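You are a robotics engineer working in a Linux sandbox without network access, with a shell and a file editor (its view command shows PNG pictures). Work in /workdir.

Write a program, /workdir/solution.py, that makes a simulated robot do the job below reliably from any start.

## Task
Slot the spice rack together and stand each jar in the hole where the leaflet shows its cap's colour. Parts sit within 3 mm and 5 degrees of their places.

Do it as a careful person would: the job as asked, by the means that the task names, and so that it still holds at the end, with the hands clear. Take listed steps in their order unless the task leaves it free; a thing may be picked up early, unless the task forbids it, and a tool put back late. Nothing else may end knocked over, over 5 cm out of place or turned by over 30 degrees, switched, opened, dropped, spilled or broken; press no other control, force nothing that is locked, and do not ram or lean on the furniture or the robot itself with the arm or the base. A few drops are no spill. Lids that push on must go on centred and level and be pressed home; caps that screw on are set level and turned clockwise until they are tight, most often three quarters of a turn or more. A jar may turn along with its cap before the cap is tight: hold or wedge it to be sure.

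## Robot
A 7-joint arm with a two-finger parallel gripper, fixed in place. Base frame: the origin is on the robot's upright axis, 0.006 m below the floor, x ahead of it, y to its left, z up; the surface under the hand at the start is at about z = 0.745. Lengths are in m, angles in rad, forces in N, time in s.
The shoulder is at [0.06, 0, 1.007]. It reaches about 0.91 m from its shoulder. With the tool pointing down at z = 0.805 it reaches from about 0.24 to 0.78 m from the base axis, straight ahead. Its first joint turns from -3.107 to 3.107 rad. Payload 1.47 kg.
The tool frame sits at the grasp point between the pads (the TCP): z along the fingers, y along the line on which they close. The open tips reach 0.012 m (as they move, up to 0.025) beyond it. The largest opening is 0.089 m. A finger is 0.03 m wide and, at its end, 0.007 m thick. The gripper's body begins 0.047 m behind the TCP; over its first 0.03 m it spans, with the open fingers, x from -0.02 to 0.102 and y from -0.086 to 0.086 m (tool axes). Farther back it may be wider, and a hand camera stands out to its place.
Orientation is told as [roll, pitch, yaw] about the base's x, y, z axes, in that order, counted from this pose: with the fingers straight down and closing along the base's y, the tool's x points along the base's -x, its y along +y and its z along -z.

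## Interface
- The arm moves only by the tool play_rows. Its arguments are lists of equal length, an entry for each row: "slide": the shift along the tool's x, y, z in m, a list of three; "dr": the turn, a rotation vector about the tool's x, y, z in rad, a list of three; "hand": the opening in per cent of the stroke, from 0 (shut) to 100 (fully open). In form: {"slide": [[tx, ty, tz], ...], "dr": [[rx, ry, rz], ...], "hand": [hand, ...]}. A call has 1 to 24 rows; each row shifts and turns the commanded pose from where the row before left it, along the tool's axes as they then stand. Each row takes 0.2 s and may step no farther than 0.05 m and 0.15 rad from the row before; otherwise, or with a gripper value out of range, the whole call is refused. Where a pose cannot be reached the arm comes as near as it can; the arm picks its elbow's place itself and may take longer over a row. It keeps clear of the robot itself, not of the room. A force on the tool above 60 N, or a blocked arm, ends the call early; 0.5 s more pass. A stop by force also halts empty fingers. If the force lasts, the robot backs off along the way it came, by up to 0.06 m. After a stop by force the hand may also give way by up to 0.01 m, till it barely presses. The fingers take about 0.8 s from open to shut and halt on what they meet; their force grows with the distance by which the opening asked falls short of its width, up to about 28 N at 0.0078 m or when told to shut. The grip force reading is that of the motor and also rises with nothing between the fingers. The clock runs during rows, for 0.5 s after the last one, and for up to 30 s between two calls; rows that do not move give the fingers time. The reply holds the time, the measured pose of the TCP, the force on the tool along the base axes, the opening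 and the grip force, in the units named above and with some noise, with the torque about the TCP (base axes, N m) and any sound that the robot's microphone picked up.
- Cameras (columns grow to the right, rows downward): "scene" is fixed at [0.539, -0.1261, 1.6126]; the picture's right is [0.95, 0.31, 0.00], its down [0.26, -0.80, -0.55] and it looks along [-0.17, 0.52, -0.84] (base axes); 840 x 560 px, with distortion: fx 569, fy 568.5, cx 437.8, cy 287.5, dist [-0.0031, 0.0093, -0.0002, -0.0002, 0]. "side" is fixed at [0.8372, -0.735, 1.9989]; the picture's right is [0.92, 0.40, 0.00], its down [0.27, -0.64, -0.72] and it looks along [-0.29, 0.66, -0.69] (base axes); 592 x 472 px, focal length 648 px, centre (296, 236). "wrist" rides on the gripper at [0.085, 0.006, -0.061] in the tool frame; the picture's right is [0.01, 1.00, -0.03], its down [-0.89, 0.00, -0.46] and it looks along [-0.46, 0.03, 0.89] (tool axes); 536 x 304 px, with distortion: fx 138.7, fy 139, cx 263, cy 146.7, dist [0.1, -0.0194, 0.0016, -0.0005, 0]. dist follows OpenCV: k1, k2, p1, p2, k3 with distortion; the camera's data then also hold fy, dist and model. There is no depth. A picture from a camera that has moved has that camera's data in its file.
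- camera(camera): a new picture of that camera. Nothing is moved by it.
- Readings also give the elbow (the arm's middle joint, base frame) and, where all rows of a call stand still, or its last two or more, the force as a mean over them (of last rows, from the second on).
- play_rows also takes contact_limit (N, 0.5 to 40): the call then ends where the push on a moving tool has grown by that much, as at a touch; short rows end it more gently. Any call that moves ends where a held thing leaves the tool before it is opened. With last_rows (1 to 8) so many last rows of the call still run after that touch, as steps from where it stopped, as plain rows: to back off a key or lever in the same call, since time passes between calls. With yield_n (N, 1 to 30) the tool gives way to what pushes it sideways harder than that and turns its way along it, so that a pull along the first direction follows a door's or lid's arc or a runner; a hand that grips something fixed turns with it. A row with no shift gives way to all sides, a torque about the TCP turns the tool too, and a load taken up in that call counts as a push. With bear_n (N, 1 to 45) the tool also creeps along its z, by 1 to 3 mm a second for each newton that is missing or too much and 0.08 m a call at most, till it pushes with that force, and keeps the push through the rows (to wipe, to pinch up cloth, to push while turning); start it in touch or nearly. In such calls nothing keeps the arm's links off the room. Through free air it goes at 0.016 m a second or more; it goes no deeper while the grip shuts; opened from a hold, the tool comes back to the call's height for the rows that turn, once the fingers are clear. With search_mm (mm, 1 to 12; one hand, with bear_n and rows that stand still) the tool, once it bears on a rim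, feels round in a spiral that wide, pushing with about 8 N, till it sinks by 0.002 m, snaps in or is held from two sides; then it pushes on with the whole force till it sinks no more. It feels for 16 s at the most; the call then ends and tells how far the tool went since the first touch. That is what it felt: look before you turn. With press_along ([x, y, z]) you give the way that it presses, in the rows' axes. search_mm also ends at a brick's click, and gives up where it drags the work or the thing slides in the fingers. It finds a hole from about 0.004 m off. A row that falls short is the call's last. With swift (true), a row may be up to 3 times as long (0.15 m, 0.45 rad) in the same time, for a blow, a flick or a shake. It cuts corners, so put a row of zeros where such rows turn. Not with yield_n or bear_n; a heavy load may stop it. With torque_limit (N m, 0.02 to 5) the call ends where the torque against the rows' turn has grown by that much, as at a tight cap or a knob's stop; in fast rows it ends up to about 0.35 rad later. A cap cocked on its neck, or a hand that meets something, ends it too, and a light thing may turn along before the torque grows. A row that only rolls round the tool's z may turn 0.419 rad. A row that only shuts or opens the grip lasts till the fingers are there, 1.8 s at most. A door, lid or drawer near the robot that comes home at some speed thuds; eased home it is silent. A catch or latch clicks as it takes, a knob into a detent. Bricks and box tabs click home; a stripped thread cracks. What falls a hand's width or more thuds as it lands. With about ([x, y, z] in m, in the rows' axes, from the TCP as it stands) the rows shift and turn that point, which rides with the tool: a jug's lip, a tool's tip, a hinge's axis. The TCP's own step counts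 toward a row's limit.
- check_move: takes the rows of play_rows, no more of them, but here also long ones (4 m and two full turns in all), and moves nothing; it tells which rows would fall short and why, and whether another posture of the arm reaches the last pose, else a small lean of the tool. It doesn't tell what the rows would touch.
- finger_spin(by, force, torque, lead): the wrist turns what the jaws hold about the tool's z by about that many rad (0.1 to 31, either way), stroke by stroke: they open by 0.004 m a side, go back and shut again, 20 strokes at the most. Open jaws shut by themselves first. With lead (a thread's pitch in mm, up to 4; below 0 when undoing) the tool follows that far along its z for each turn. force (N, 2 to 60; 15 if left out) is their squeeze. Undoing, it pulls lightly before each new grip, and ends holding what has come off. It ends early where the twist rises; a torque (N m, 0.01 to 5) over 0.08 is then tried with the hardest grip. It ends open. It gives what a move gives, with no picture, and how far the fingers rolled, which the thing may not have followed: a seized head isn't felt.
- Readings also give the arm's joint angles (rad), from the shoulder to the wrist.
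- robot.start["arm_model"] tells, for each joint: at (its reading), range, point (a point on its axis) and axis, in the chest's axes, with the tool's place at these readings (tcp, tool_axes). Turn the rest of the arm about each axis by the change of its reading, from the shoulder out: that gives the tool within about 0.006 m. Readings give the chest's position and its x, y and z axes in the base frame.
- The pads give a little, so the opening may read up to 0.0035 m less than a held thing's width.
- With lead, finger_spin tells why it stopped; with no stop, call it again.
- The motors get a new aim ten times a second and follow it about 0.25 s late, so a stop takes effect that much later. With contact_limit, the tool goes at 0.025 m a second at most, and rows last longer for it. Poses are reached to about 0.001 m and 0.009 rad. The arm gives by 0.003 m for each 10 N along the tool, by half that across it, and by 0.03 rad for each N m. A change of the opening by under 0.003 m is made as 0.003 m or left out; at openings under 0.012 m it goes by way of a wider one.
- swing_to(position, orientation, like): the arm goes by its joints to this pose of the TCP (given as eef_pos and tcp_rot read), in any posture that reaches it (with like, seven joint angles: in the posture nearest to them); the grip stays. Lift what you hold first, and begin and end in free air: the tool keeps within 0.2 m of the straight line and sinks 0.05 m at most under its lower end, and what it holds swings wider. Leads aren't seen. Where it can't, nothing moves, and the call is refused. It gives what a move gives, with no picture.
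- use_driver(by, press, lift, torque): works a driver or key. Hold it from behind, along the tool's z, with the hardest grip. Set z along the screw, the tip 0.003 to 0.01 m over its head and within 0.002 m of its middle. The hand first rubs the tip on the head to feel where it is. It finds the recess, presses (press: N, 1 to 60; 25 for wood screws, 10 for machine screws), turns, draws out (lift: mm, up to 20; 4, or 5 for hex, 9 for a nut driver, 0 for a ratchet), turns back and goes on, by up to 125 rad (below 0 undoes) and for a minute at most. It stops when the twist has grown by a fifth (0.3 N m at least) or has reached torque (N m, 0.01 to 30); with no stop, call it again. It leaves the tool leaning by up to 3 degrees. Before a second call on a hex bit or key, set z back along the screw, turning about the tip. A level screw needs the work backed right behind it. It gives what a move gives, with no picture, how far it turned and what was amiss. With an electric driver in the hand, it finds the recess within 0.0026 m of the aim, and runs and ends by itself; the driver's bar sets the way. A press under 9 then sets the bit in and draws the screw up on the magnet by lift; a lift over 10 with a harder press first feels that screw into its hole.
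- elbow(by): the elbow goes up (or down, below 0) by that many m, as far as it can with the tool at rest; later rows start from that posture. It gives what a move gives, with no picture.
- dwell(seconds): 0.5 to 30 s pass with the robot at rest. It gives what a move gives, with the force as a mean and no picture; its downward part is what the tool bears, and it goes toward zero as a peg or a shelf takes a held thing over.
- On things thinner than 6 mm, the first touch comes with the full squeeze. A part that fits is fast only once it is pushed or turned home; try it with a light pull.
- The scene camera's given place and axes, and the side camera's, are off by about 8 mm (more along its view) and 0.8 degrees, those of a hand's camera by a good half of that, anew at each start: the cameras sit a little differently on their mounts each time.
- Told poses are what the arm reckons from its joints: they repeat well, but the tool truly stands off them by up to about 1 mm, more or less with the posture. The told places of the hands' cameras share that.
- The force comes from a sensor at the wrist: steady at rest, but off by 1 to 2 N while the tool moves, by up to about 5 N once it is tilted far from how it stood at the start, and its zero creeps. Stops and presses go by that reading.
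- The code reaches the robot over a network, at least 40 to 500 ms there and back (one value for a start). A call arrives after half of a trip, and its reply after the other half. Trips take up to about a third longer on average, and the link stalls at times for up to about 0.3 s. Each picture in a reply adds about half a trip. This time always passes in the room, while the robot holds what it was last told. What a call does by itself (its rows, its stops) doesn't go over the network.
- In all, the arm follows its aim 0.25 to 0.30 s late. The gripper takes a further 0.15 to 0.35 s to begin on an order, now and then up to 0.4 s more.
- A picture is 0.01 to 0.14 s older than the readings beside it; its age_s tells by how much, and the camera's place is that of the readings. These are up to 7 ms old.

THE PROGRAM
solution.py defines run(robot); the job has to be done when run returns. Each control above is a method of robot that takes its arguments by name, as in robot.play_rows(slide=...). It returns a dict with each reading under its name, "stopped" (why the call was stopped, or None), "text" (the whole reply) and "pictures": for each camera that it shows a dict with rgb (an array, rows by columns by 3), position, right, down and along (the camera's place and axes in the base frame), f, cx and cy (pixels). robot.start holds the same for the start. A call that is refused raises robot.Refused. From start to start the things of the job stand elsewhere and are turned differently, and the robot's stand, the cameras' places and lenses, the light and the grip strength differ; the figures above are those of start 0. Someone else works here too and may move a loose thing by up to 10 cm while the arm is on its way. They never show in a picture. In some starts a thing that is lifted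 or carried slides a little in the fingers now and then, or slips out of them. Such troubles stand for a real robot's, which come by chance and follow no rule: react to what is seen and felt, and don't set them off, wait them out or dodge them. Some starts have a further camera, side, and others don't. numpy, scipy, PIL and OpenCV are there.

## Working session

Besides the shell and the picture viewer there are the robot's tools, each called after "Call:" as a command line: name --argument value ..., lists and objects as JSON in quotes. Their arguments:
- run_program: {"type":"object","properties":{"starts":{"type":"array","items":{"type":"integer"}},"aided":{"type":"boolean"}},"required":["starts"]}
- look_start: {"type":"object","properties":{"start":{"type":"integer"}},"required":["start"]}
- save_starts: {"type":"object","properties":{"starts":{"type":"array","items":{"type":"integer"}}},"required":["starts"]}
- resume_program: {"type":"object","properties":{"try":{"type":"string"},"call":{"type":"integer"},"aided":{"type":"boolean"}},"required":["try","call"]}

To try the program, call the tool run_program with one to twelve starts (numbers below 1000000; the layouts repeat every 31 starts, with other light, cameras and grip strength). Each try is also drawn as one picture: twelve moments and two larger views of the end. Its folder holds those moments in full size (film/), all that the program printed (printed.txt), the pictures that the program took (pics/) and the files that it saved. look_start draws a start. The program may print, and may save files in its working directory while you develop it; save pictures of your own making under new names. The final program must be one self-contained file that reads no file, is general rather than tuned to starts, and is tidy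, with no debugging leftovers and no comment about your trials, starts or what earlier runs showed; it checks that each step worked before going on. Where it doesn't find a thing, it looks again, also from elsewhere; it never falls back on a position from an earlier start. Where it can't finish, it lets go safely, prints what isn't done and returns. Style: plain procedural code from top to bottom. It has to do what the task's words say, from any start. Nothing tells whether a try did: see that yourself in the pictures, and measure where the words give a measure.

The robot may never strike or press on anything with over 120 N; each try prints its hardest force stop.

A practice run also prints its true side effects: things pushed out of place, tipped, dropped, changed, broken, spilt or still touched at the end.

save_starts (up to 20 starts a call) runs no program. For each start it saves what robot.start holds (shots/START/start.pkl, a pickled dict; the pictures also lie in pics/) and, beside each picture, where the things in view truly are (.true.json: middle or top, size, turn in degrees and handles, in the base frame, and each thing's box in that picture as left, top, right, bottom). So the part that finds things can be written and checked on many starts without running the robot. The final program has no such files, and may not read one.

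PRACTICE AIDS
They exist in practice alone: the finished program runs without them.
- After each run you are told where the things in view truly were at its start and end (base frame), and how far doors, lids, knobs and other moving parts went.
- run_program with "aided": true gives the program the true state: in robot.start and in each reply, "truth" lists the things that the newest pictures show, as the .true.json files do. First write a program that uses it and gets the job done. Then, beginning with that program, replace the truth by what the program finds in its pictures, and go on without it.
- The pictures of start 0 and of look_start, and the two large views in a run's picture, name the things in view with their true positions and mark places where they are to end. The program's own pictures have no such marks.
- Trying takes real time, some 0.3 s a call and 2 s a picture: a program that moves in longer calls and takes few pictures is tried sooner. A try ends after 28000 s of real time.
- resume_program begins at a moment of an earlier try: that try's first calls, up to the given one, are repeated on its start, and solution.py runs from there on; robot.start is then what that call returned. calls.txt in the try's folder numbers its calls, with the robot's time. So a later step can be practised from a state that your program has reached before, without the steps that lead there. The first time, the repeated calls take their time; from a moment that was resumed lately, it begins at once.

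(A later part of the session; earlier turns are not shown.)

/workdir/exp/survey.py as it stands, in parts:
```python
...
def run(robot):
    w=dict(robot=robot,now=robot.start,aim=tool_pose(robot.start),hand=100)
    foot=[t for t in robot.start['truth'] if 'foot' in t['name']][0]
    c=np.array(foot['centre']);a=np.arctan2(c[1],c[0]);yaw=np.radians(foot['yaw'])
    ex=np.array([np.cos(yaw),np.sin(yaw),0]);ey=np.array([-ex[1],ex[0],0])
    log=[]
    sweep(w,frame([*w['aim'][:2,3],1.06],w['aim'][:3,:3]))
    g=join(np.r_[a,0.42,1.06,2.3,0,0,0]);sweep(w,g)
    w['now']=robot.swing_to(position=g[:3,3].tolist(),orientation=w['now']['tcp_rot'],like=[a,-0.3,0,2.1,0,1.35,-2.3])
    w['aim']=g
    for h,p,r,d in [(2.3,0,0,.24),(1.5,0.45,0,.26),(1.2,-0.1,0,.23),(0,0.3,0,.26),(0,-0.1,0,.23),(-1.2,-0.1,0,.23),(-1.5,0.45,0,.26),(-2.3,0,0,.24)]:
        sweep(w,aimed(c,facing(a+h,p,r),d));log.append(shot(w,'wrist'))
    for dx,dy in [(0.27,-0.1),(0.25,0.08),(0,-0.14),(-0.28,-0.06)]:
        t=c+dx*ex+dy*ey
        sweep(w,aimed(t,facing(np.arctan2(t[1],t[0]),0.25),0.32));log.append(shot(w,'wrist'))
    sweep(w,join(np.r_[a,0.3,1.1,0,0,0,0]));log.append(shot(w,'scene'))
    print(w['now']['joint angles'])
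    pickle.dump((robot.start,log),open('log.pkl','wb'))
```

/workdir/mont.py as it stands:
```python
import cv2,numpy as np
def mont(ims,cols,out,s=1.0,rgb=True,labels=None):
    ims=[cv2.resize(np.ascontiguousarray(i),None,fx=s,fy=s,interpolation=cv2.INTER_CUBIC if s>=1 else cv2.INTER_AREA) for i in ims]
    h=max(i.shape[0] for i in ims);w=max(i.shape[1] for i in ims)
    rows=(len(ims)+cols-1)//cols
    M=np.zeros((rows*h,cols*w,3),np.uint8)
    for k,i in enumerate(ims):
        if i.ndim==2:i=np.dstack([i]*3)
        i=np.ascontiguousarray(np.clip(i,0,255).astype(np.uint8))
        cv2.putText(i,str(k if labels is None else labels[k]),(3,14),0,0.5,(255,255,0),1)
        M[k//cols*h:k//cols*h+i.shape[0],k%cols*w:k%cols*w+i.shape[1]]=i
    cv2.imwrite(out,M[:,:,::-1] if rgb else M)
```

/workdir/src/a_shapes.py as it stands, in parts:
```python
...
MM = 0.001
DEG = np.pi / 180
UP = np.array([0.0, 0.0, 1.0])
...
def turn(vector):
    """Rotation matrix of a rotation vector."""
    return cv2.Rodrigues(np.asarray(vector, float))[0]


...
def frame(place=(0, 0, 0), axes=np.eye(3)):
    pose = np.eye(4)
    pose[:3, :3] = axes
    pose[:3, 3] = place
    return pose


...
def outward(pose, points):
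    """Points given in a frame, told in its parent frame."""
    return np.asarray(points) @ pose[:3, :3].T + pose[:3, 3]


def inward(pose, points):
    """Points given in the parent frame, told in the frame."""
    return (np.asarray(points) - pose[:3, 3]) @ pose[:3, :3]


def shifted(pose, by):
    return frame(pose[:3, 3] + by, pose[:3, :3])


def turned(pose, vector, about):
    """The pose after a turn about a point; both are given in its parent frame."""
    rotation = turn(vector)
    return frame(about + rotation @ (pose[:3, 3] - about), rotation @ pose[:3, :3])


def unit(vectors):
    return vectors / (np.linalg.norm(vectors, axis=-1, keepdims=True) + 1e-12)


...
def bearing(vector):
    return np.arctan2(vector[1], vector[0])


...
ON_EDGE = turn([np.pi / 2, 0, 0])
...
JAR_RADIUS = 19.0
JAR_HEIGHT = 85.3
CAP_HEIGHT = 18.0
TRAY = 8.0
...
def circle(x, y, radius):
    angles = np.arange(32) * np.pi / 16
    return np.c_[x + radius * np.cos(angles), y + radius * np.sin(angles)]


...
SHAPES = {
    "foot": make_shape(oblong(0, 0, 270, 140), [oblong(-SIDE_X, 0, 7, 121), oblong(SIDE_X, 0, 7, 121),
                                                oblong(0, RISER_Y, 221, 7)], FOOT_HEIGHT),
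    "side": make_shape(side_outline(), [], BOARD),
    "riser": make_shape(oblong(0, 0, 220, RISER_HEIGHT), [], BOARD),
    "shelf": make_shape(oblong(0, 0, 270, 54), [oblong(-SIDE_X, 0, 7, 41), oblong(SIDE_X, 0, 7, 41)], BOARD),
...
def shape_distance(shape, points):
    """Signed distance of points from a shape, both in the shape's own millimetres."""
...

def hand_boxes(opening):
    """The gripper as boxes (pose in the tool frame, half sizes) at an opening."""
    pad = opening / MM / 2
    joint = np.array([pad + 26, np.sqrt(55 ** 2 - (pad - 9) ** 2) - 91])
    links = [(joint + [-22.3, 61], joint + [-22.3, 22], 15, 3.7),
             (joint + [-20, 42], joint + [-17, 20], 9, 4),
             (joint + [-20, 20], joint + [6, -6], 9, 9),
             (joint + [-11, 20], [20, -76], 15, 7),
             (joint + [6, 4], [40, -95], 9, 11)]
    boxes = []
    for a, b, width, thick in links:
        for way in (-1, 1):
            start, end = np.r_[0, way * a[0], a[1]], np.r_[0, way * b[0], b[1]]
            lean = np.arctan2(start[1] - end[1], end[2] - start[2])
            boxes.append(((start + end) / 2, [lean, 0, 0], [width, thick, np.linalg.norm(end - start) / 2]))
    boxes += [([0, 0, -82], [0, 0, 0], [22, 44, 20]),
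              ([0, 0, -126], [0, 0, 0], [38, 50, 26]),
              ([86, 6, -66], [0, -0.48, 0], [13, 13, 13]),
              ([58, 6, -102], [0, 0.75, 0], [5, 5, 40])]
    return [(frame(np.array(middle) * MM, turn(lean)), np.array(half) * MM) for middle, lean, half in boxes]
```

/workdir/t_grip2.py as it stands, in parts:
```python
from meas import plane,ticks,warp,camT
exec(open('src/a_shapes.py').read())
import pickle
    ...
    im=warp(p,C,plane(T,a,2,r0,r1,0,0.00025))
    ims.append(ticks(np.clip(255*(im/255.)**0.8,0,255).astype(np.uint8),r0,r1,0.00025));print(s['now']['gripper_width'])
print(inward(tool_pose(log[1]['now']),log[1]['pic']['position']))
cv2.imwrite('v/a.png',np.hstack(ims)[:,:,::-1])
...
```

View /workdir/v/a.png

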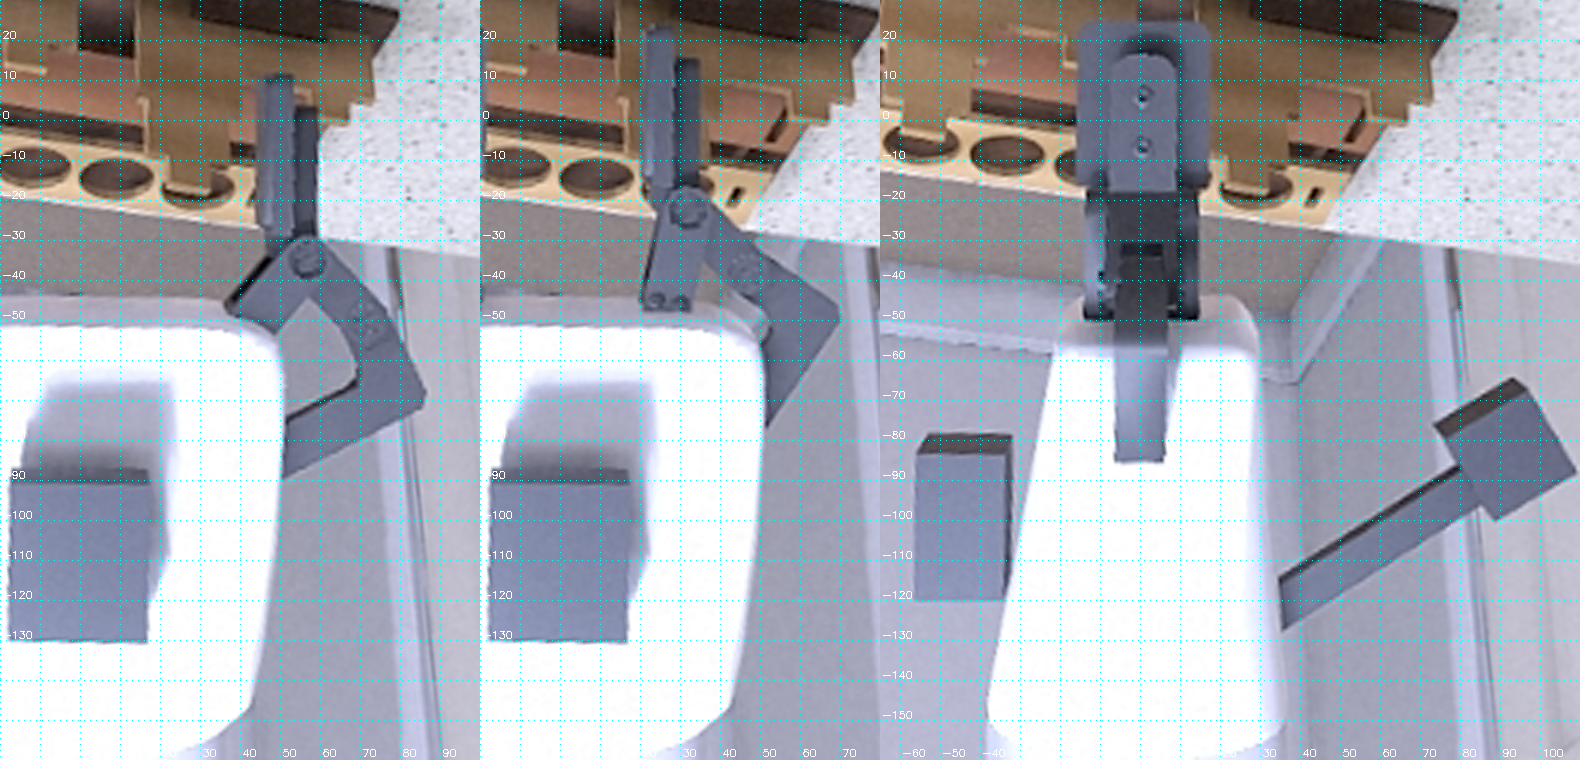

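```bash
cd /workdir; python3 - <<'E'
import pickle
from mont import *
st,L=pickle.load(open('runs/005_start10/log.pkl','rb'))
a=st['pictures']['scene']['rgb'][310:550,320:660]
a=cv2.resize(a,None,fx=3.15,fy=3.15,interpolation=cv2.INTER_CUBIC)
st1,L1=pickle.load(open('runs/005_start1/log.pkl','rb'))
b=np.vstack([np.hstack([L[8]['pic']['rgb'],L[9]['pic']['rgb']]),np.hstack([L1[8]['pic']['rgb'],L1[11]['pic']['rgb']])])
cv2.imwrite('v/a.png',np.vstack([a[:,:1070],b[:,:1070]])[:,:,::-1])
E
```

```text
(no output)
```

View /workdir/v/a.png

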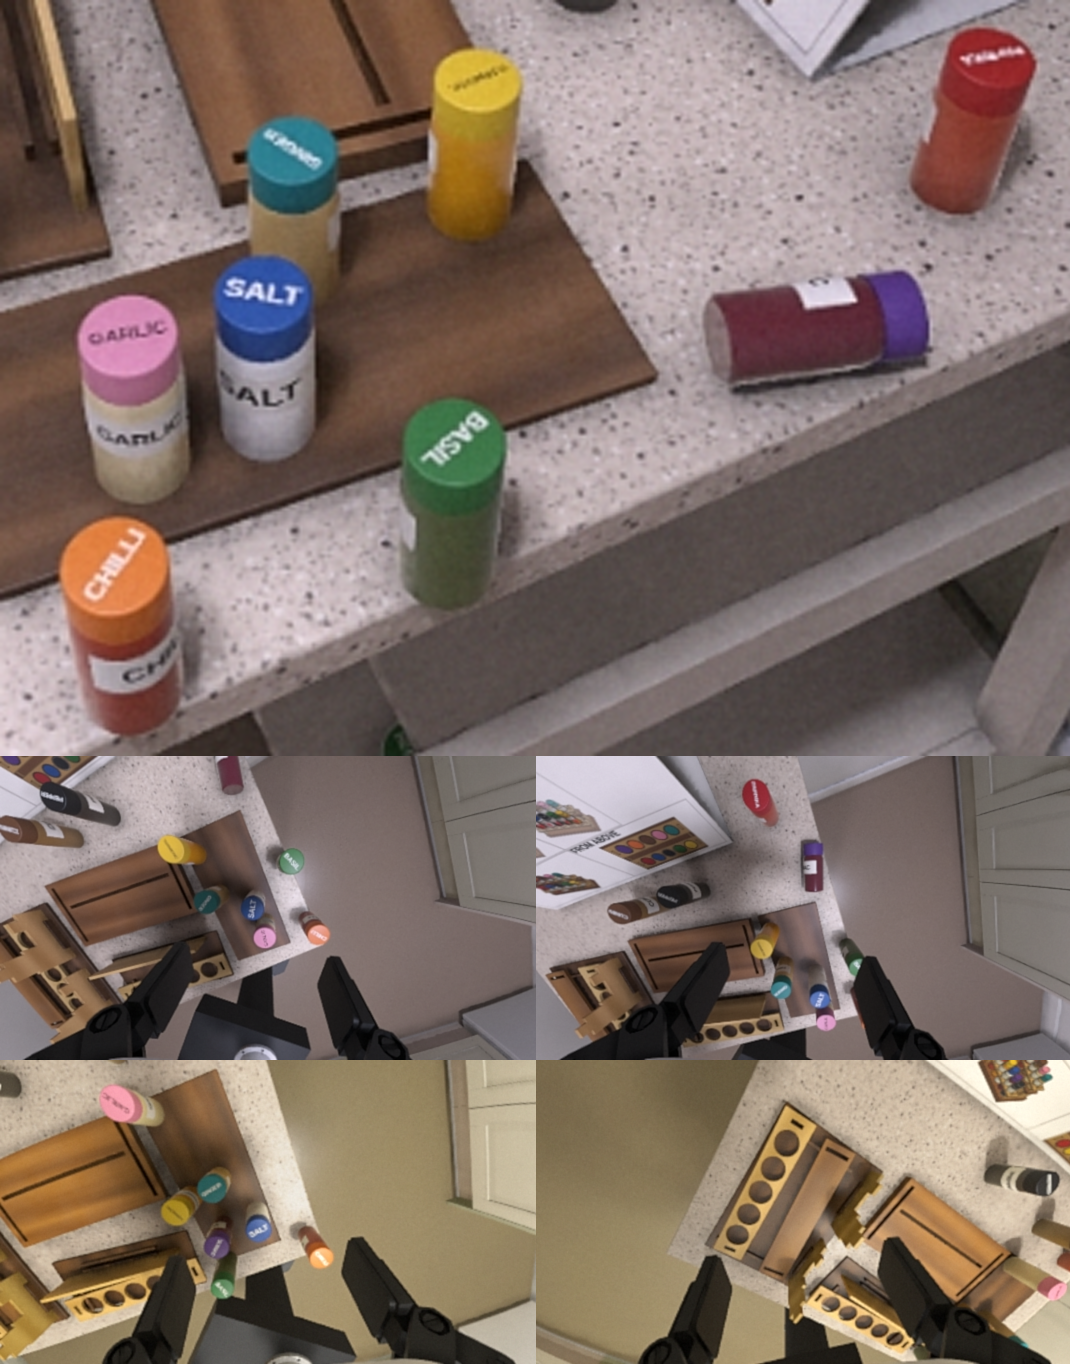

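```bash
cd /workdir; python3 - <<'E'
s=open('src/a_shapes.py').read()
s=s[:s.index('def hand_boxes')]
s+='''def distance_to(w, thing, points):
    """Signed distance in metres of points in the base frame from a thing."""
    return shape_distance(SHAPES[thing["kind"]], inward(thing["pose"], points) / w["mm"]) * w["mm"]


def surface_points(w, kind):
    """Points all over a thing's skin, in metres in its own frame."""
    shape = SHAPES[kind]
    half = shape["half"][2]
    layers = [(shape["rim"], z) for z in np.linspace(-half, half, 2 + int(half / 6))]
    layers += [(shape["inner"][::3], z) for z in (-half, half)]
    return np.vstack([np.c_[points, np.full(len(points), z)] for points, z in layers]) * w["mm"]


# ---------------------------------------------------------------- the robot's body

WIDEST = 0.089
CAMERA_IN_TOOL = np.array([0.089, 0.0, -0.063])


def tool_pose(reading):
    axes = Rotation.from_euler("xyz", reading["tcp_rot"]).as_matrix() @ np.diag([-1.0, 1.0, -1.0])
    return frame(reading["eef_pos"], axes)


def tip_reach(opening):
    """How far the fingertips stand beyond the TCP at an opening."""
    return np.sqrt(0.055 ** 2 - (opening / 2 - 0.009) ** 2) - 0.030


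def hand_boxes(opening):
    """The gripper with its linkage and camera as boxes: (pose in the tool frame, half sizes)."""
    pivot = np.array([35.0, -91.0])
    joint = np.array([opening / MM / 2 + 26, tip_reach(opening) / MM - 61])
    along = unit(joint - pivot)
    elbow = pivot + 48 * along + 18 * np.array([along[1], -along[0]])
    links = [(joint + [-22.5, 61], joint + [-22.5, 21], 15.5, 3.5),
             (joint + [-16, 53], joint + [-16, 19], 8, 3),
             (joint + [-17, 17], joint + [14, -14], 8, 6),
             (joint + [-15, 15] + 5 * along, [20, -76], 14, 6),
             (elbow, pivot, 6.5, 6.5)]
    boxes = [([0, 0, -65], [0, 0, 0], [22, 48, 18]),
             ([0, 0, -120], [0, 0, 0], [35, 49, 37]),
             ([-46, 0, -100], [0, 0, 0], [12, 17, 21]),
             ([96, 0, -73], [0, -0.53, 0], [15, 17, 16]),
             ([60, 0, -105], [0, 1.0, 0], [6, 9, 34])]
    for a, b, width, thickness in links:
        for way in (-1, 1):
            start, end = np.r_[0, way * a[0], a[1]], np.r_[0, way * b[0], b[1]]
            lean = np.arctan2(start[1] - end[1], end[2] - start[2])
            boxes.append(((start + end) / 2, [lean, 0, 0], [width, thickness, np.linalg.norm(end - start) / 2]))
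    return [(frame(np.array(middle) * MM, turn(lean)), np.array(half) * MM) for middle, lean, half in boxes]


def hand_points(opening, spacing=0.007):
    """Points all over the gripper's skin, in the tool frame."""
    clouds = []
    for pose, half in hand_boxes(opening):
        step = spacing * (2 if pose[2, 3] < -0.09 else 1)
        lines = [np.linspace(-1, 1, 2 + int(2 * h / step)) for h in half]
        grid = np.stack(np.meshgrid(*lines), -1).reshape(-1, 3)
        clouds.append(outward(pose, grid[np.abs(grid).max(1) == 1] * half))
    return np.vstack(clouds)


def arm_chain(w, joints):
    """Points on the joints' axes, these axes and the tool's pose, for given joint angles."""
    model = w["robot"].start["arm_model"]
    carried = frame(w["robot"].start["chest position"])
    points, axes = [], []
    for angle, rest, point, axis in zip(joints, model["at"], np.array(model["point"]), unit(np.array(model["axis"]))):
        points.append(outward(carried, point))
        axes.append(carried[:3, :3] @ axis)
        carried = carried @ turned(np.eye(4), axis * (angle - rest), point)
    return np.array(points), np.array(axes), carried @ frame(model["tcp"], np.array(model["tool_axes"]).T)


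def arm_balls(w, joints):
    """Centres and radii of balls that cover the arm from its shoulder to its flange."""
    points, axes, tool = arm_chain(w, joints)
    forearm = points[5] - 0.30 * axes[4]
    flange = outward(tool, [0, 0, -0.17])
    chain = [points[0] - 0.25 * UP, points[1], points[2], points[3], forearm, points[5],
             outward(tool, [0, 0, -0.25]), flange]
    centres = np.vstack([np.linspace(a, b, 2 + int(np.linalg.norm(b - a) / 0.04)) for a, b in zip(chain, chain[1:])])
    return centres, np.minimum(0.045 + 0.12 * np.linalg.norm(centres - flange, axis=1), 0.08)
'''
open('src/a_shapes.py','w').write(s)
E
cat > src/b_vision.py <<'E'


# ---------------------------------------------------------------- pictures

def make_shot(w, name, picture):
    """A picture, balanced on the table's colour, with its camera's data and the robot's state."""
    left, _, right = np.linalg.svd(np.c_[picture["right"], picture["down"], picture["along"]])
    tool = tool_pose(w["now"])
    shot = dict(name=name, told=frame(picture["position"], left @ right), drift=np.eye(4),
                focal=np.array([picture["f"], picture.get("fy", picture["f"])]),
                centre=np.array([picture["cx"], picture["cy"]]),
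                dist=np.array(picture.get("dist", np.zeros(5)), float),
                image=np.asarray(picture["rgb"], np.float32) + 1,
                hand=[(tool @ pose, half) for pose, half in hand_boxes(w["now"]["gripper_width"])],
                arm=arm_balls(w, w["now"]["joint angles"]), load=None)
    if name == "wrist":
        del shot["hand"][3:5]
    if w["held"] is not None:
        shot["load"] = dict(kind=w["held"]["kind"], pose=tool @ w["grip"])
    spread = np.linspace(-0.3, 0.3, 41)
    colours = colours_at(w, shot, w["middle"] + np.array([[x, y, 0] for x in spread for y in spread]))
    if len(colours) < 100:
        colours = shot["image"][::8, ::8].reshape(-1, 3)
    pale = colours[colours.min(1) >= np.percentile(colours.min(1), 65)]
    shot["image"] /= np.median(pale, axis=0)
    return shot


def camera_pose(w, shot):
    return shot["told"] @ w["mount"][shot["name"]] @ shot["drift"]


def project(w, shot, points):
    """Pixels of points in the base frame; points that the lens cannot show land far outside."""
    local = inward(camera_pose(w, shot), points)
    depth = np.maximum(local[..., 2], 1e-4)
    x, y = local[..., 0] / depth, local[..., 1] / depth
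    k1, k2, p1, p2, k3 = shot["dist"]
    r2 = x * x + y * y
    gain = 1 + r2 * (k1 + r2 * (k2 + r2 * k3))
    pixels = np.stack([x * gain + 2 * p1 * x * y + p2 * (r2 + 2 * x * x),
                       y * gain + 2 * p2 * x * y + p1 * (r2 + 2 * y * y)], -1) * shot["focal"] + shot["centre"]
    pixels[(depth < 0.01) | (r2 > 6) | (1 + r2 * (3 * k1 + r2 * (5 * k2 + r2 * 7 * k3)) < 0.4)] = -1000
    return pixels


def sight_lines(w, shot, pixels):
    """Unit directions in the base frame along which the pixels look."""
    flat = ((np.asarray(pixels, float) - shot["centre"]) / shot["focal"])[:, None]
    flat = cv2.undistortPointsIter(flat, np.eye(3), shot["dist"], None, None, (3, 30, 1e-9))[:, 0]
    return unit(np.c_[flat, np.ones(len(flat))] @ camera_pose(w, shot)[:3, :3].T)


def in_picture(shot, pixels, margin=3):
    return np.all((pixels > margin) & (pixels < np.array(shot["image"].shape[1::-1]) - 1 - margin), -1)


def sample(image, pixels):
    """The image's values at a grid of pixels."""
    return cv2.remap(image, pixels.astype(np.float32), None, cv2.INTER_LINEAR, borderMode=cv2.BORDER_REPLICATE)


def colours_at(w, shot, points):
    """Colours of those of the points that lie in the picture."""
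    pixels = project(w, shot, points)
    cells = np.round(pixels[in_picture(shot, pixels)]).astype(int)
    return shot["image"][cells[:, 1], cells[:, 0]]


def box_crossing(starts, eye, half):
    """Between which shares of their way to the eye lines from the starts are inside a box."""
    way = eye - starts
    way[np.abs(way) < 1e-9] = 1e-9
    a, b = (-half - starts) / way, (half - starts) / way
    return np.maximum(np.minimum(a, b).max(-1), 0), np.minimum(np.maximum(a, b).min(-1), 1)


def behind_thing(w, thing, points, eye, margin):
    """Which points a thing, grown by a margin in millimetres, hides from the eye."""
    shape = SHAPES[thing["kind"]]
    starts, eye = inward(thing["pose"], points) / w["mm"], inward(thing["pose"], eye) / w["mm"]
    enter, leave = box_crossing(starts, eye, shape["half"] + margin)
    hidden = enter < leave
    if hidden.any():
        shares = np.linspace(enter[hidden], leave[hidden], 10)[1:-1, :, None]
        path = starts[hidden] + shares * (eye - starts[hidden])
        hidden[hidden.copy()] = (shape_distance(shape, path) < margin).any(0)
    return hidden


def behind_robot(w, shot, points):
    """Which points the hand or the arm hides in a picture."""
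    eye = camera_pose(w, shot)[:3, 3]
    hidden = np.zeros(len(points), bool)
    for pose, half in shot["hand"]:
        enter, leave = box_crossing(inward(pose, points), inward(pose, eye), half + 0.002)
        hidden |= enter < leave
    if shot["name"] != "wrist":
        centres, radii = shot["arm"]
        passing = np.sum((centres - eye) ** 2, 1) - (unit(points - eye) @ (centres - eye).T) ** 2
        hidden |= (passing < radii ** 2).any(1)
    return hidden


def in_sight(w, shot, thing, points):
    """Which of a thing's surface points a picture shows."""
    eye = camera_pose(w, shot)[:3, 3]
    seen = in_picture(shot, project(w, shot, points))
    points = points[seen]
    if len(points):
        hidden = behind_robot(w, shot, points) | behind_thing(w, thing, points, eye, -0.5)
        others = [t for t in w["things"] if t is not thing and t is not w["held"] and t["pose"] is not None]
        if shot["load"] is not None and thing is not w["held"]:
            others.append(shot["load"])
        for other in others:
            hidden |= behind_thing(w, other, points, eye, 1.0)
        seen[seen.copy()] = ~hidden
    return seen


# ---------------------------------------------------------------- fitting shapes to edges

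TO_EDGE_CHANNELS = np.array([[0.27, 0.27, 0.27], [0.9, 0.0, -0.9], [-0.7, 1.4, -0.7]], np.float32)
WOOD_TINT = {"foot": [1, 0, -1], "shelf": [1, 0, -1], "side": [0.3, 0.7, -1], "riser": [0.3, 0.7, -1],
             "holder": [0.3, 0.7, -1], "jar": [0, 0, 0]}


def board_edges(shape, eye, pixel):
    """A board's edges as an eye sees them: points, tangents, outward ways, and whether the wood ends there."""
    rim, half = shape["rim"], shape["half"][2]
    normals = np.c_[shape["normals"], np.zeros(len(rim))]
    tangents = np.cross(UP, normals)
    facing = np.copysign(1, eye[2])
    near, far = np.c_[rim, np.full(len(rim), facing * half)], np.c_[rim, np.full(len(rim), -facing * half)]
    sight = eye - near
    wall_shown = np.sum(normals * sight, 1) > 0
    wall_pixels = 2 * half * np.abs(unit(np.cross(sight, tangents))[:, 2]) / np.linalg.norm(sight, axis=1) / pixel
    far_hidden = shape_distance(shape, (far + (eye - far) * 2 * half / (abs(eye[2]) + half)) * [1, 1, 0]) < 0
    face_shown = abs(eye[2]) > half
    plain = ~wall_shown & face_shown
    thin = wall_shown & (wall_pixels < 1.2) & ~far_hidden
    broad = wall_shown & ((wall_pixels > 3) | far_hidden)
    sideways = np.tile(facing * UP, (len(rim), 1))
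    groups = [(near, normals, plain, 1), ((near + far) / 2, normals, thin, 1),
              (far, -sideways, broad, 1), (near, sideways, broad, 0 if face_shown else 1)]
    return [np.concatenate(column) for column in zip(*[
        (points[use], tangents[use], ways[use], np.full(use.sum(), ends)) for points, ways, use, ends in groups])]


def jar_edges(eye):
    """A jar's edges as an eye sees them, in the same form as a board's."""
    angles = bearing(eye) + np.arange(24) * np.pi / 12
    radial = np.c_[np.cos(angles), np.sin(angles), np.zeros(24)]
    front = radial @ eye > JAR_RADIUS + 0.3 * np.linalg.norm(eye)
    back = radial @ eye < JAR_RADIUS
    top = JAR_HEIGHT / 2
    rings = [(top, CAP_RADIUS, ~back | (eye[2] > top)), (top - CAP_HEIGHT, CAP_RADIUS, front),
             (-top, JAR_RADIUS, back if eye[2] < -top else front)]
    parts = [(radial[use] * radius + z * UP, np.cross(UP, radial[use]), radial[use]) for z, radius, use in rings]
    if front.any():
        heights = np.linspace(-top + 6, top - 4, 15)
        radii = np.where(heights > top - CAP_HEIGHT, CAP_RADIUS, JAR_RADIUS)
        for way in (-1, 1):
            angle = bearing(eye) + way * np.arccos(JAR_RADIUS / np.hypot(eye[0], eye[1]))
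            flank = np.tile([np.cos(angle), np.sin(angle), 0], (15, 1))
            parts.append((flank * radii[:, None] + heights[:, None] * UP, np.tile(UP, (15, 1)), flank))
    points, tangents, ways = [np.vstack(column) for column in zip(*parts)]
    return points, tangents, ways, np.zeros(len(points))


def visible_edges(w, shot, thing):
    """The edges of a thing that a picture should show, in the thing's own millimetres."""
    eye = inward(thing["pose"], camera_pose(w, shot)[:3, 3]) / w["mm"]
    if thing["kind"] == "jar":
        edges = jar_edges(eye)
    else:
        edges = board_edges(SHAPES[thing["kind"]], eye, 1 / shot["focal"][0])
    seen = in_sight(w, shot, thing, outward(thing["pose"], edges[0] * w["mm"]))
    seen &= np.abs(np.sum(unit(eye - edges[0]) * edges[1], 1)) < 0.97
    return [column[seen] for column in edges]


def measure_edges(w, shot, thing, edges, reach):
    """Look across each expected edge for the real one.

    Gives the points, how many pixels each moves per metre, the misses in pixels and the edges' strengths.
    """
    points = outward(thing["pose"], edges[0] * w["mm"])
    axes = thing["pose"][:3, :3]
    pixels = project(w, shot, points + np.vstack([np.zeros(3), np.eye(3) * 1e-5])[:, None])
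    slopes = (pixels[1:] - pixels[0]) / 1e-5
    along = unit(np.einsum("knj,nk->nj", slopes, edges[1] @ axes.T))
    across = along[:, ::-1] * [1, -1]
    rates = np.einsum("knj,nj->nk", slopes, across)
    outwards = np.sign(np.sum(rates * (edges[2] @ axes.T), 1)) * edges[3]
    spans = np.clip(reach * np.linalg.norm(rates, axis=1), 1.5, 14)[:, None]
    steps = np.arange(-np.ceil(spans.max()) - 3, np.ceil(spans.max()) + 3.1, 0.5)
    line = pixels[0][:, None] + steps[:, None] * across[:, None]
    profile = sum(sample(shot["image"], line + side * along[:, None]) for side in (-1.2, 0, 1.2)) / 3
    change = 2 * ndimage.gaussian_filter1d(profile ** GAMMA / GAMMA, 1.3, axis=1, order=1)
    strength = np.linalg.norm(change @ TO_EDGE_CHANNELS.T, axis=2)
    peak = (strength >= np.roll(strength, 1, 1)) & (strength > np.roll(strength, -1, 1)) & (np.abs(steps) <= spans)
    wrong_way = (change @ WOOD_TINT[thing["kind"]]) * outwards[:, None] > 0
    merit = peak * strength * np.where(wrong_way, 0.15, 1) / np.maximum(profile.mean(2), 0.25) ** (GAMMA - 1)
    best = np.clip(np.argmax(np.sqrt(merit) * np.exp(-0.5 * (steps / spans) ** 2), 1), 1, len(steps) - 2)
    rows = np.arange(len(best))
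    a, b, c = strength[rows, best - 1], strength[rows, best], strength[rows, best + 1]
    misses = steps[best] + np.clip(0.25 * (c - a) / np.maximum(2 * b - a - c, 1e-9), -0.5, 0.5)
    return points, rates, misses, np.clip(merit[rows, best] / 0.04 - 0.25, 0, 1)


def leeway(shift, swing, axes=np.eye(3)):
    """Stiffness of a pose against shifts (mm) along and swings (degrees) about given axes."""
    both = np.kron(np.eye(2), axes)
    return both @ np.diag(np.r_[np.array(shift) * MM, np.array(swing) * DEG] ** -2.0) @ both.T


RESTING = leeway([10, 10, 2], [0.02, 0.02, 8])
LEVEL = leeway([10, 10, 0.1], [0.02, 0.02, 8])
TUMBLED = leeway([10, 10, 10], [8, 8, 8])
MOUNT_LEEWAY = {"scene": leeway([8, 8, 14], [0.8] * 3), "wrist": leeway([4, 4, 5], [0.5] * 3)}
DRIFT_LEEWAY = {"scene": leeway([0.4] * 3, [0.01] * 3), "wrist": leeway([0.25] * 3, [0.04] * 3)}
EDGE_NOISE = 0.7


def fit(w, shots, groups, reaches=(5, 3, 1.5, 1), cameras=(), scale=False):
    """Move rigid groups of things, given as (things, leeway), until their edges meet those in the pictures.

    The named cameras' mounts and the kit's scale are fitted along if asked. Each thing is given its
    "support" (the share of its expected edges that were found) and "shown" (how many were expected).
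    """
    stiffness = [stiff for _, stiff in groups] + [DRIFT_LEEWAY[shot["name"]] for shot in shots]
    stiffness += [MOUNT_LEEWAY[name] for name in cameras]
    size = 6 * len(stiffness) + 1
    prior = np.zeros((size, size))
    for i, stiff in enumerate(stiffness):
        prior[6 * i:6 * i + 6, 6 * i:6 * i + 6] = stiff
    prior[-1, -1] = 1e3 if scale else 1e14
    total = np.zeros(size)
    for reach in reaches:
        blocks = edge_equations(w, shots, groups, cameras, reach * MM)
        step = np.zeros(size)
        for width in (1.0, 0.6, 0.4, 0.3):
            matrix, pull = prior.copy(), -prior @ total
            for _, columns, slopes, misses, strengths, spans in blocks:
                weights = strengths / (1 + ((misses - slopes @ step[columns]) / (width * spans)) ** 2) ** 2
                weighted = slopes.T * weights / EDGE_NOISE ** 2
                matrix[np.ix_(columns, columns)] += weighted @ slopes
                pull[columns] += weighted @ misses
            step = np.linalg.solve(matrix, pull)
        total += step
        moves = list(step[:-1].reshape(-1, 6))
        for things, _ in groups:
            move, pivot = moves.pop(0), things[0]["pose"][:3, 3]
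            for thing in things:
                thing["pose"] = shifted(turned(thing["pose"], move[3:], pivot), move[:3])
        for holder, key in [(shot, "drift") for shot in shots] + [(w["mount"], name) for name in cameras]:
            move = moves.pop(0)
            holder[key] = holder[key] @ frame(move[:3], turn(move[3:]))
        w["mm"] *= 1 + step[-1] * scale
    for thing in [thing for things, _ in groups for thing in things]:
        found = [strengths * (np.abs(misses - slopes @ step[columns]) < 0.45 * spans)
                 for owner, columns, slopes, misses, strengths, spans in blocks if owner is thing]
        thing["shown"] = sum(len(part) for part in found)
        thing["support"] = sum(part.sum() for part in found) / (thing["shown"] + 4)
    for shot in shots:
        shot["drift"] = np.eye(4)


def edge_equations(w, shots, groups, cameras, reach):
    """For each thing in each picture: how its edges' misses depend on the unknowns of a fit."""
    blocks = []
    scale_column = 6 * (len(groups) + len(shots) + len(cameras))
    for s, shot in enumerate(shots):
        camera = camera_pose(w, shot)
        camera_slots = [len(groups) + s]
        if shot["name"] in cameras:
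            camera_slots.append(len(groups) + len(shots) + cameras.index(shot["name"]))
        for g, (things, _) in enumerate(groups):
            columns = np.r_[np.ravel([6 * slot + np.arange(6) for slot in [g] + camera_slots]), scale_column]
            for thing in things:
                edges = visible_edges(w, shot, thing)
                if len(edges[0]) < 3:
                    continue
                points, rates, misses, strengths = measure_edges(w, shot, thing, edges, reach)
                by_thing = np.c_[rates, np.cross(points - things[0]["pose"][:3, 3], rates)]
                by_camera = -np.c_[rates @ camera[:3, :3], np.cross(points - camera[:3, 3], rates) @ camera[:3, :3]]
                by_scale = np.sum(rates * (points - thing["pose"][:3, 3]), 1)
                slopes = np.column_stack([by_thing] + [by_camera] * len(camera_slots) + [by_scale])
                spans = np.clip(reach * np.linalg.norm(rates, axis=1), 2.2, 14)
                blocks.append((thing, columns, slopes, misses, strengths, spans))
    return blocks
E
sed -i 's/^CAP_HEIGHT = 18.0/CAP_RADIUS = 18.5\nCAP_HEIGHT = 18.0/' src/a_shapes.py
cat > dev.py <<'E'
import pickle,json,glob,time,sys
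for f in sorted(glob.glob('/workdir/src/*.py')): exec(compile(open(f).read(),f,'exec'))
from mont import mont
np.set_printoptions(suppress=True,linewidth=170,precision=3)
KIND={'spice rack foot':'foot','stepped side':'side','jar holder':'holder','riser board':'riser','step shelf':'shelf'}
class Rb: pass
def true_pose(t):
    k=KIND.get(t['name'],'jar');Z=turn([0,0,t['yaw']*DEG])
    R=Z
    if k=='side':R=Z@turn([0,0,np.pi/2])@ON_EDGE
    if k=='riser' or (k=='jar' and t['tilt']>45):R=Z@ON_EDGE
    return k,frame(t['centre'],R)
def world(st):
    rb=Rb();rb.start=st
    return dict(robot=rb,now=st,held=None,mm=MM,things=[],mount=dict(scene=np.eye(4),wrist=np.eye(4)),middle=np.array([0.4,0.38,0.74]),table=0.74,leaflet=None)
def load(n,run='005',truth=True):
    st,L=pickle.load(open(f'/workdir/runs/{run}_start{n}/log.pkl','rb'))
    w=world(st)
    T=list(st['truth'])
    for l in L:
        for t in l['truth'] or []:
            if 'jar' in t['name'] and t['name'] not in [u['name'] for u in T]: T.append(t)
    w['middle']=np.array(T[0]['centre'])
    if truth:
        w['things']=[dict(zip(('kind','pose'),true_pose(t)),name=t['name']) for t in T]
        w['mm']=T[0]['size'][0]/270
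    shots=[]
    for l in L:
        w['now']=l['now'];shots.append(make_shot(w,l['name'],l['pic']))
    return w,shots,T
def draw(w,shot,things=None,s=2,box=None):
    im=np.clip(shot['image']*170,0,255).astype(np.uint8)
    im=cv2.resize(im,None,fx=s,fy=s,interpolation=cv2.INTER_CUBIC)
    for t in things or w['things']:
        if t['pose'] is None: continue
        e=visible_edges(w,shot,t)
        if len(e[0])<3:continue
        P,r,m,q=measure_edges(w,shot,t,e,0.001)
        for uv,mi,qi in zip(project(w,shot,P),m,q):
            cv2.circle(im,tuple(np.round((uv+0.5)*s-0.5).astype(int)),1,(0,255,0) if abs(mi)<1 and qi>0.3 else (255,0,0),-1)
    if box: im=im[int(box[1]*s):int(box[3]*s),int(box[0]*s):int(box[2]*s)]
    return im
E
cat > t_cal.py <<'E'
exec(open('dev.py').read())
for GAMMA in [1.0,2.2]:
  out={}
  for n in [1,2,3,6,7,9,10,11,13,15]:
    w,shots,T=load(n);t0=time.time();s0=w['mm']
    foot=w['things'][0]
    fit(w,shots,[([foot],leeway([10,10,10],[.02,.02,5]))],(16,12,8,5,3,1.5),('wrist','scene'),True)
    m1=w['mount']['wrist'].copy()
    G=[([t],RESTING) for t in w['things'] if t['kind']!='jar' or t['pose'][2,2]>0.5]
    fit(w,shots,G,(6,4,2,1.5,1),('wrist','scene'),True)
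    E=np.array([t['pose'][:3,3]-u['centre'] for t,u in zip(w['things'],T)])*1000
    m=w['mount']['wrist']
    print(n,'%.1fs'%(time.time()-t0),'scale %.4f'%(w['mm']/s0),np.round(m[:3,3]*1000,1),np.round((m-m1)[:3,3]*1000,1),'err',np.round(E[:7].mean(0),1),np.round(E[:7].std(0),1),np.round(E[7:].mean(0),1),np.round(E[7:].std(0),1),np.round([t['support'] for t in w['things'][:7]],2),round(min(t.get('support',1) for t in w['things'][7:]),2))
    out[n]=dict(mm=w['mm'],mount=w['mount'],things=w['things'])
    if n==1: mont([draw(w,shots[i],s=1.5) for i in (0,4,8,11)]+[draw(w,shots[-1],s=2,box=(180,150,582,378)),draw(w,shots[-1],s=2,box=(230,280,632,508))],2,'v/a.png')
  pickle.dump(out,open(f'cal{GAMMA}.pkl','wb'))
E
python3 t_cal.py
```

```text
1 2.1s scale 0.9988 [ 3.3  3.7 -5.1] [-0.5  0.  -0.5] err [ 0.4 -0.4  0.4] [0.4 0.4 0.3] [ 0.1 -0.7  0.1] [0.6 0.4 0.3] [0.93 0.58 0.95 0.6  0.97 0.75 0.93] 0.69
2 2.2s scale 0.9977 [ 5.7 -1.7  8.1] [-0.3  0.  -0.4] err [-0.4 -1.2  0.5] [0.6 0.3 0.4] [-0.4 -1.  -0.3] [0.4 0.8 0.6] [0.91 0.51 0.9  0.46 0.83 0.55 0.71] 0.61
3 2.1s scale 0.9989 [-1.2  0.6  1.1] [-0.4  0.7 -0.5] err [-0.  -0.2  0.4] [0.3 0.2 0.4] [-0.  -0.1 -0.1] [0.3 0.3 0.4] [0.89 0.61 0.89 0.53 0.91 0.74 0.95] 0.65
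6 2.1s scale 0.9993 [-1.7 -0.6  6.3] [-0.3  0.1 -0.4] err [-0.2 -0.7  0.4] [0.3 0.2 0.8] [-0.  -0.7  0. ] [0.4 0.3 0.6] [0.93 0.6  0.94 0.52 0.85 0.55 0.77] 0.76
7 2.2s scale 0.9999 [ 3.8 -2.2  4.1] [ 0.1  1.7 -1.3] err [ 0.7 -0.1  0.6] [0.5 0.3 1.1] [ 0.5 -0.5 -0.8] [0.4 0.5 0.3] [0.86 0.61 0.83 0.49 0.96 0.64 0.86] 0.68
9 2.0s scale 0.9966 [-3.8 -4.1 -6.2] [-0.2  0.6 -0.4] err [-0.7  0.3  0.8] [0.3 0.2 0.6] [-0.5  0.  -0.2] [0.3 0.7 0.8] [0.91 0.6  0.9  0.58 0.96 0.59 0.86] 0.51
10 2.1s scale 0.9996 [-0.3  2.3 -1. ] [-0.2  0.  -0.2] err [ 0.2 -0.3  0.8] [0.3 0.3 0.4] [ 0.2 -0.  -0.3] [0.3 0.4 0.5] [0.89 0.63 0.96 0.57 0.97 0.96 0.91] 0.67
11 2.1s scale 0.9968 [ 1.6 -3.3  0.6] [-0.  -0.2  0. ] err [-0.1 -0.   0.7] [0.2 0.4 0.1] [ 0.2 -0.1 -0.1] [0.3 0.4 0.5] [0.92 0.67 0.97 0.56 0.98 0.76 0.9 ] 0.68
13 2.0s scale 0.9973 [-3.3  2.1 13.4] [-0.   0.1 -0.2] err [ 0.1 -0.3  0.6] [0.2 0.2 0.3] [-0.3 -0.8 -0.6] [0.4 0.3 0.2] [0.92 0.63 0.96 0.6  0.98 0.64 0.93] 0.68
15 2.1s scale 0.9978 [ 2.6 -0.6  3.3] [-0.1 -0.3  1.5] err [-0.  -0.2  0.3] [0.2 0.4 0.2] [-0.3 -0.7 -0.5] [0.5 0.7 0.6] [0.86 0.52 0.84 0.48 0.86 0.83 0.81] 0.56
1 2.1s scale 0.9993 [ 3.3  3.8 -4.8] [-0.4  0.7 -0.5] err [ 0.4 -0.6  0. ] [0.4 0.3 0.5] [ 0.2 -0.6  0.1] [0.4 0.4 0.4] [0.94 0.57 0.97 0.56 0.94 0.64 0.94] 0.75
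2 2.1s scale 0.9987 [ 5.7 -1.8  8.1] [-0.4  0.2 -0.4] err [-0.5 -1.2  0.7] [0.5 0.2 0.8] [-0.5 -1.  -0.4] [0.3 0.6 0.5] [0.92 0.49 0.93 0.45 0.8  0.47 0.77] 0.67
3 2.1s scale 0.9998 [-1.3  0.5  1.3] [-0.3  0.8  0. ] err [-0.1 -0.4  0.3] [0.3 0.3 0.5] [-0.  -0.  -0.1] [0.3 0.2 0.2] [0.91 0.59 0.9  0.51 0.93 0.68 0.93] 0.75
6 2.2s scale 0.9994 [-1.6 -0.8  6.7] [-0.3  0.2 -0.2] err [-0.3 -0.8  0.4] [0.4 0.3 1.2] [ 0.1 -0.6 -0.3] [0.1 0.3 0.3] [0.92 0.5  0.95 0.49 0.81 0.49 0.77] 0.73
7 2.4s scale 1.0019 [ 3.9 -2.3  4.4] [ 0.3  1.6 -0.8] err [ 0.7 -0.3  0.7] [0.6 0.2 0.9] [ 0.6 -0.3 -0.8] [0.4 0.3 0.3] [0.86 0.53 0.8  0.51 0.91 0.54 0.83] 0.71
9 2.2s scale 0.9983 [-3.7 -4.2 -6.1] [-0.2  1.1 -0.3] err [-0.8  0.1  0.9] [0.3 0.3 0.7] [-0.5  0.1 -0.3] [0.4 0.5 0.4] [0.91 0.6  0.91 0.55 0.96 0.46 0.86] 0.63
10 2.2s scale 0.9999 [-0.3  2.3 -0.9] [-0.1  0.2  0. ] err [ 0.1 -0.4  0.8] [0.4 0.3 0.5] [ 0.3  0.1 -0.2] [0.2 0.3 0.2] [0.89 0.58 0.95 0.56 0.97 0.93 0.91] 0.72
11 2.2s scale 0.9971 [ 1.6 -3.3  0.7] [-0.   0.  -0.2] err [-0.1 -0.2  0.5] [0.3 0.4 0.3] [ 0.3 -0.1 -0.3] [0.2 0.4 0.4] [0.92 0.61 0.95 0.48 0.98 0.68 0.93] 0.68
13 2.2s scale 0.9970 [-3.3  2.2 13.7] [ 0.1  0.4 -0.1] err [ 0.1 -0.4  0.5] [0.3 0.4 0.4] [-0.4 -0.6 -0.6] [0.4 0.3 0.3] [0.93 0.59 0.95 0.58 0.97 0.59 0.93] 0.73
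15 2.2s scale 0.9976 [ 2.5 -0.7  3.5] [-0.6  0.9  0.3] err [-0.1 -0.2  0.2] [0.3 0.3 0.4] [-0.1 -0.6 -0.4] [0.3 0.6 0.3] [0.86 0.52 0.83 0.44 0.88 0.79 0.84] 0.6
```

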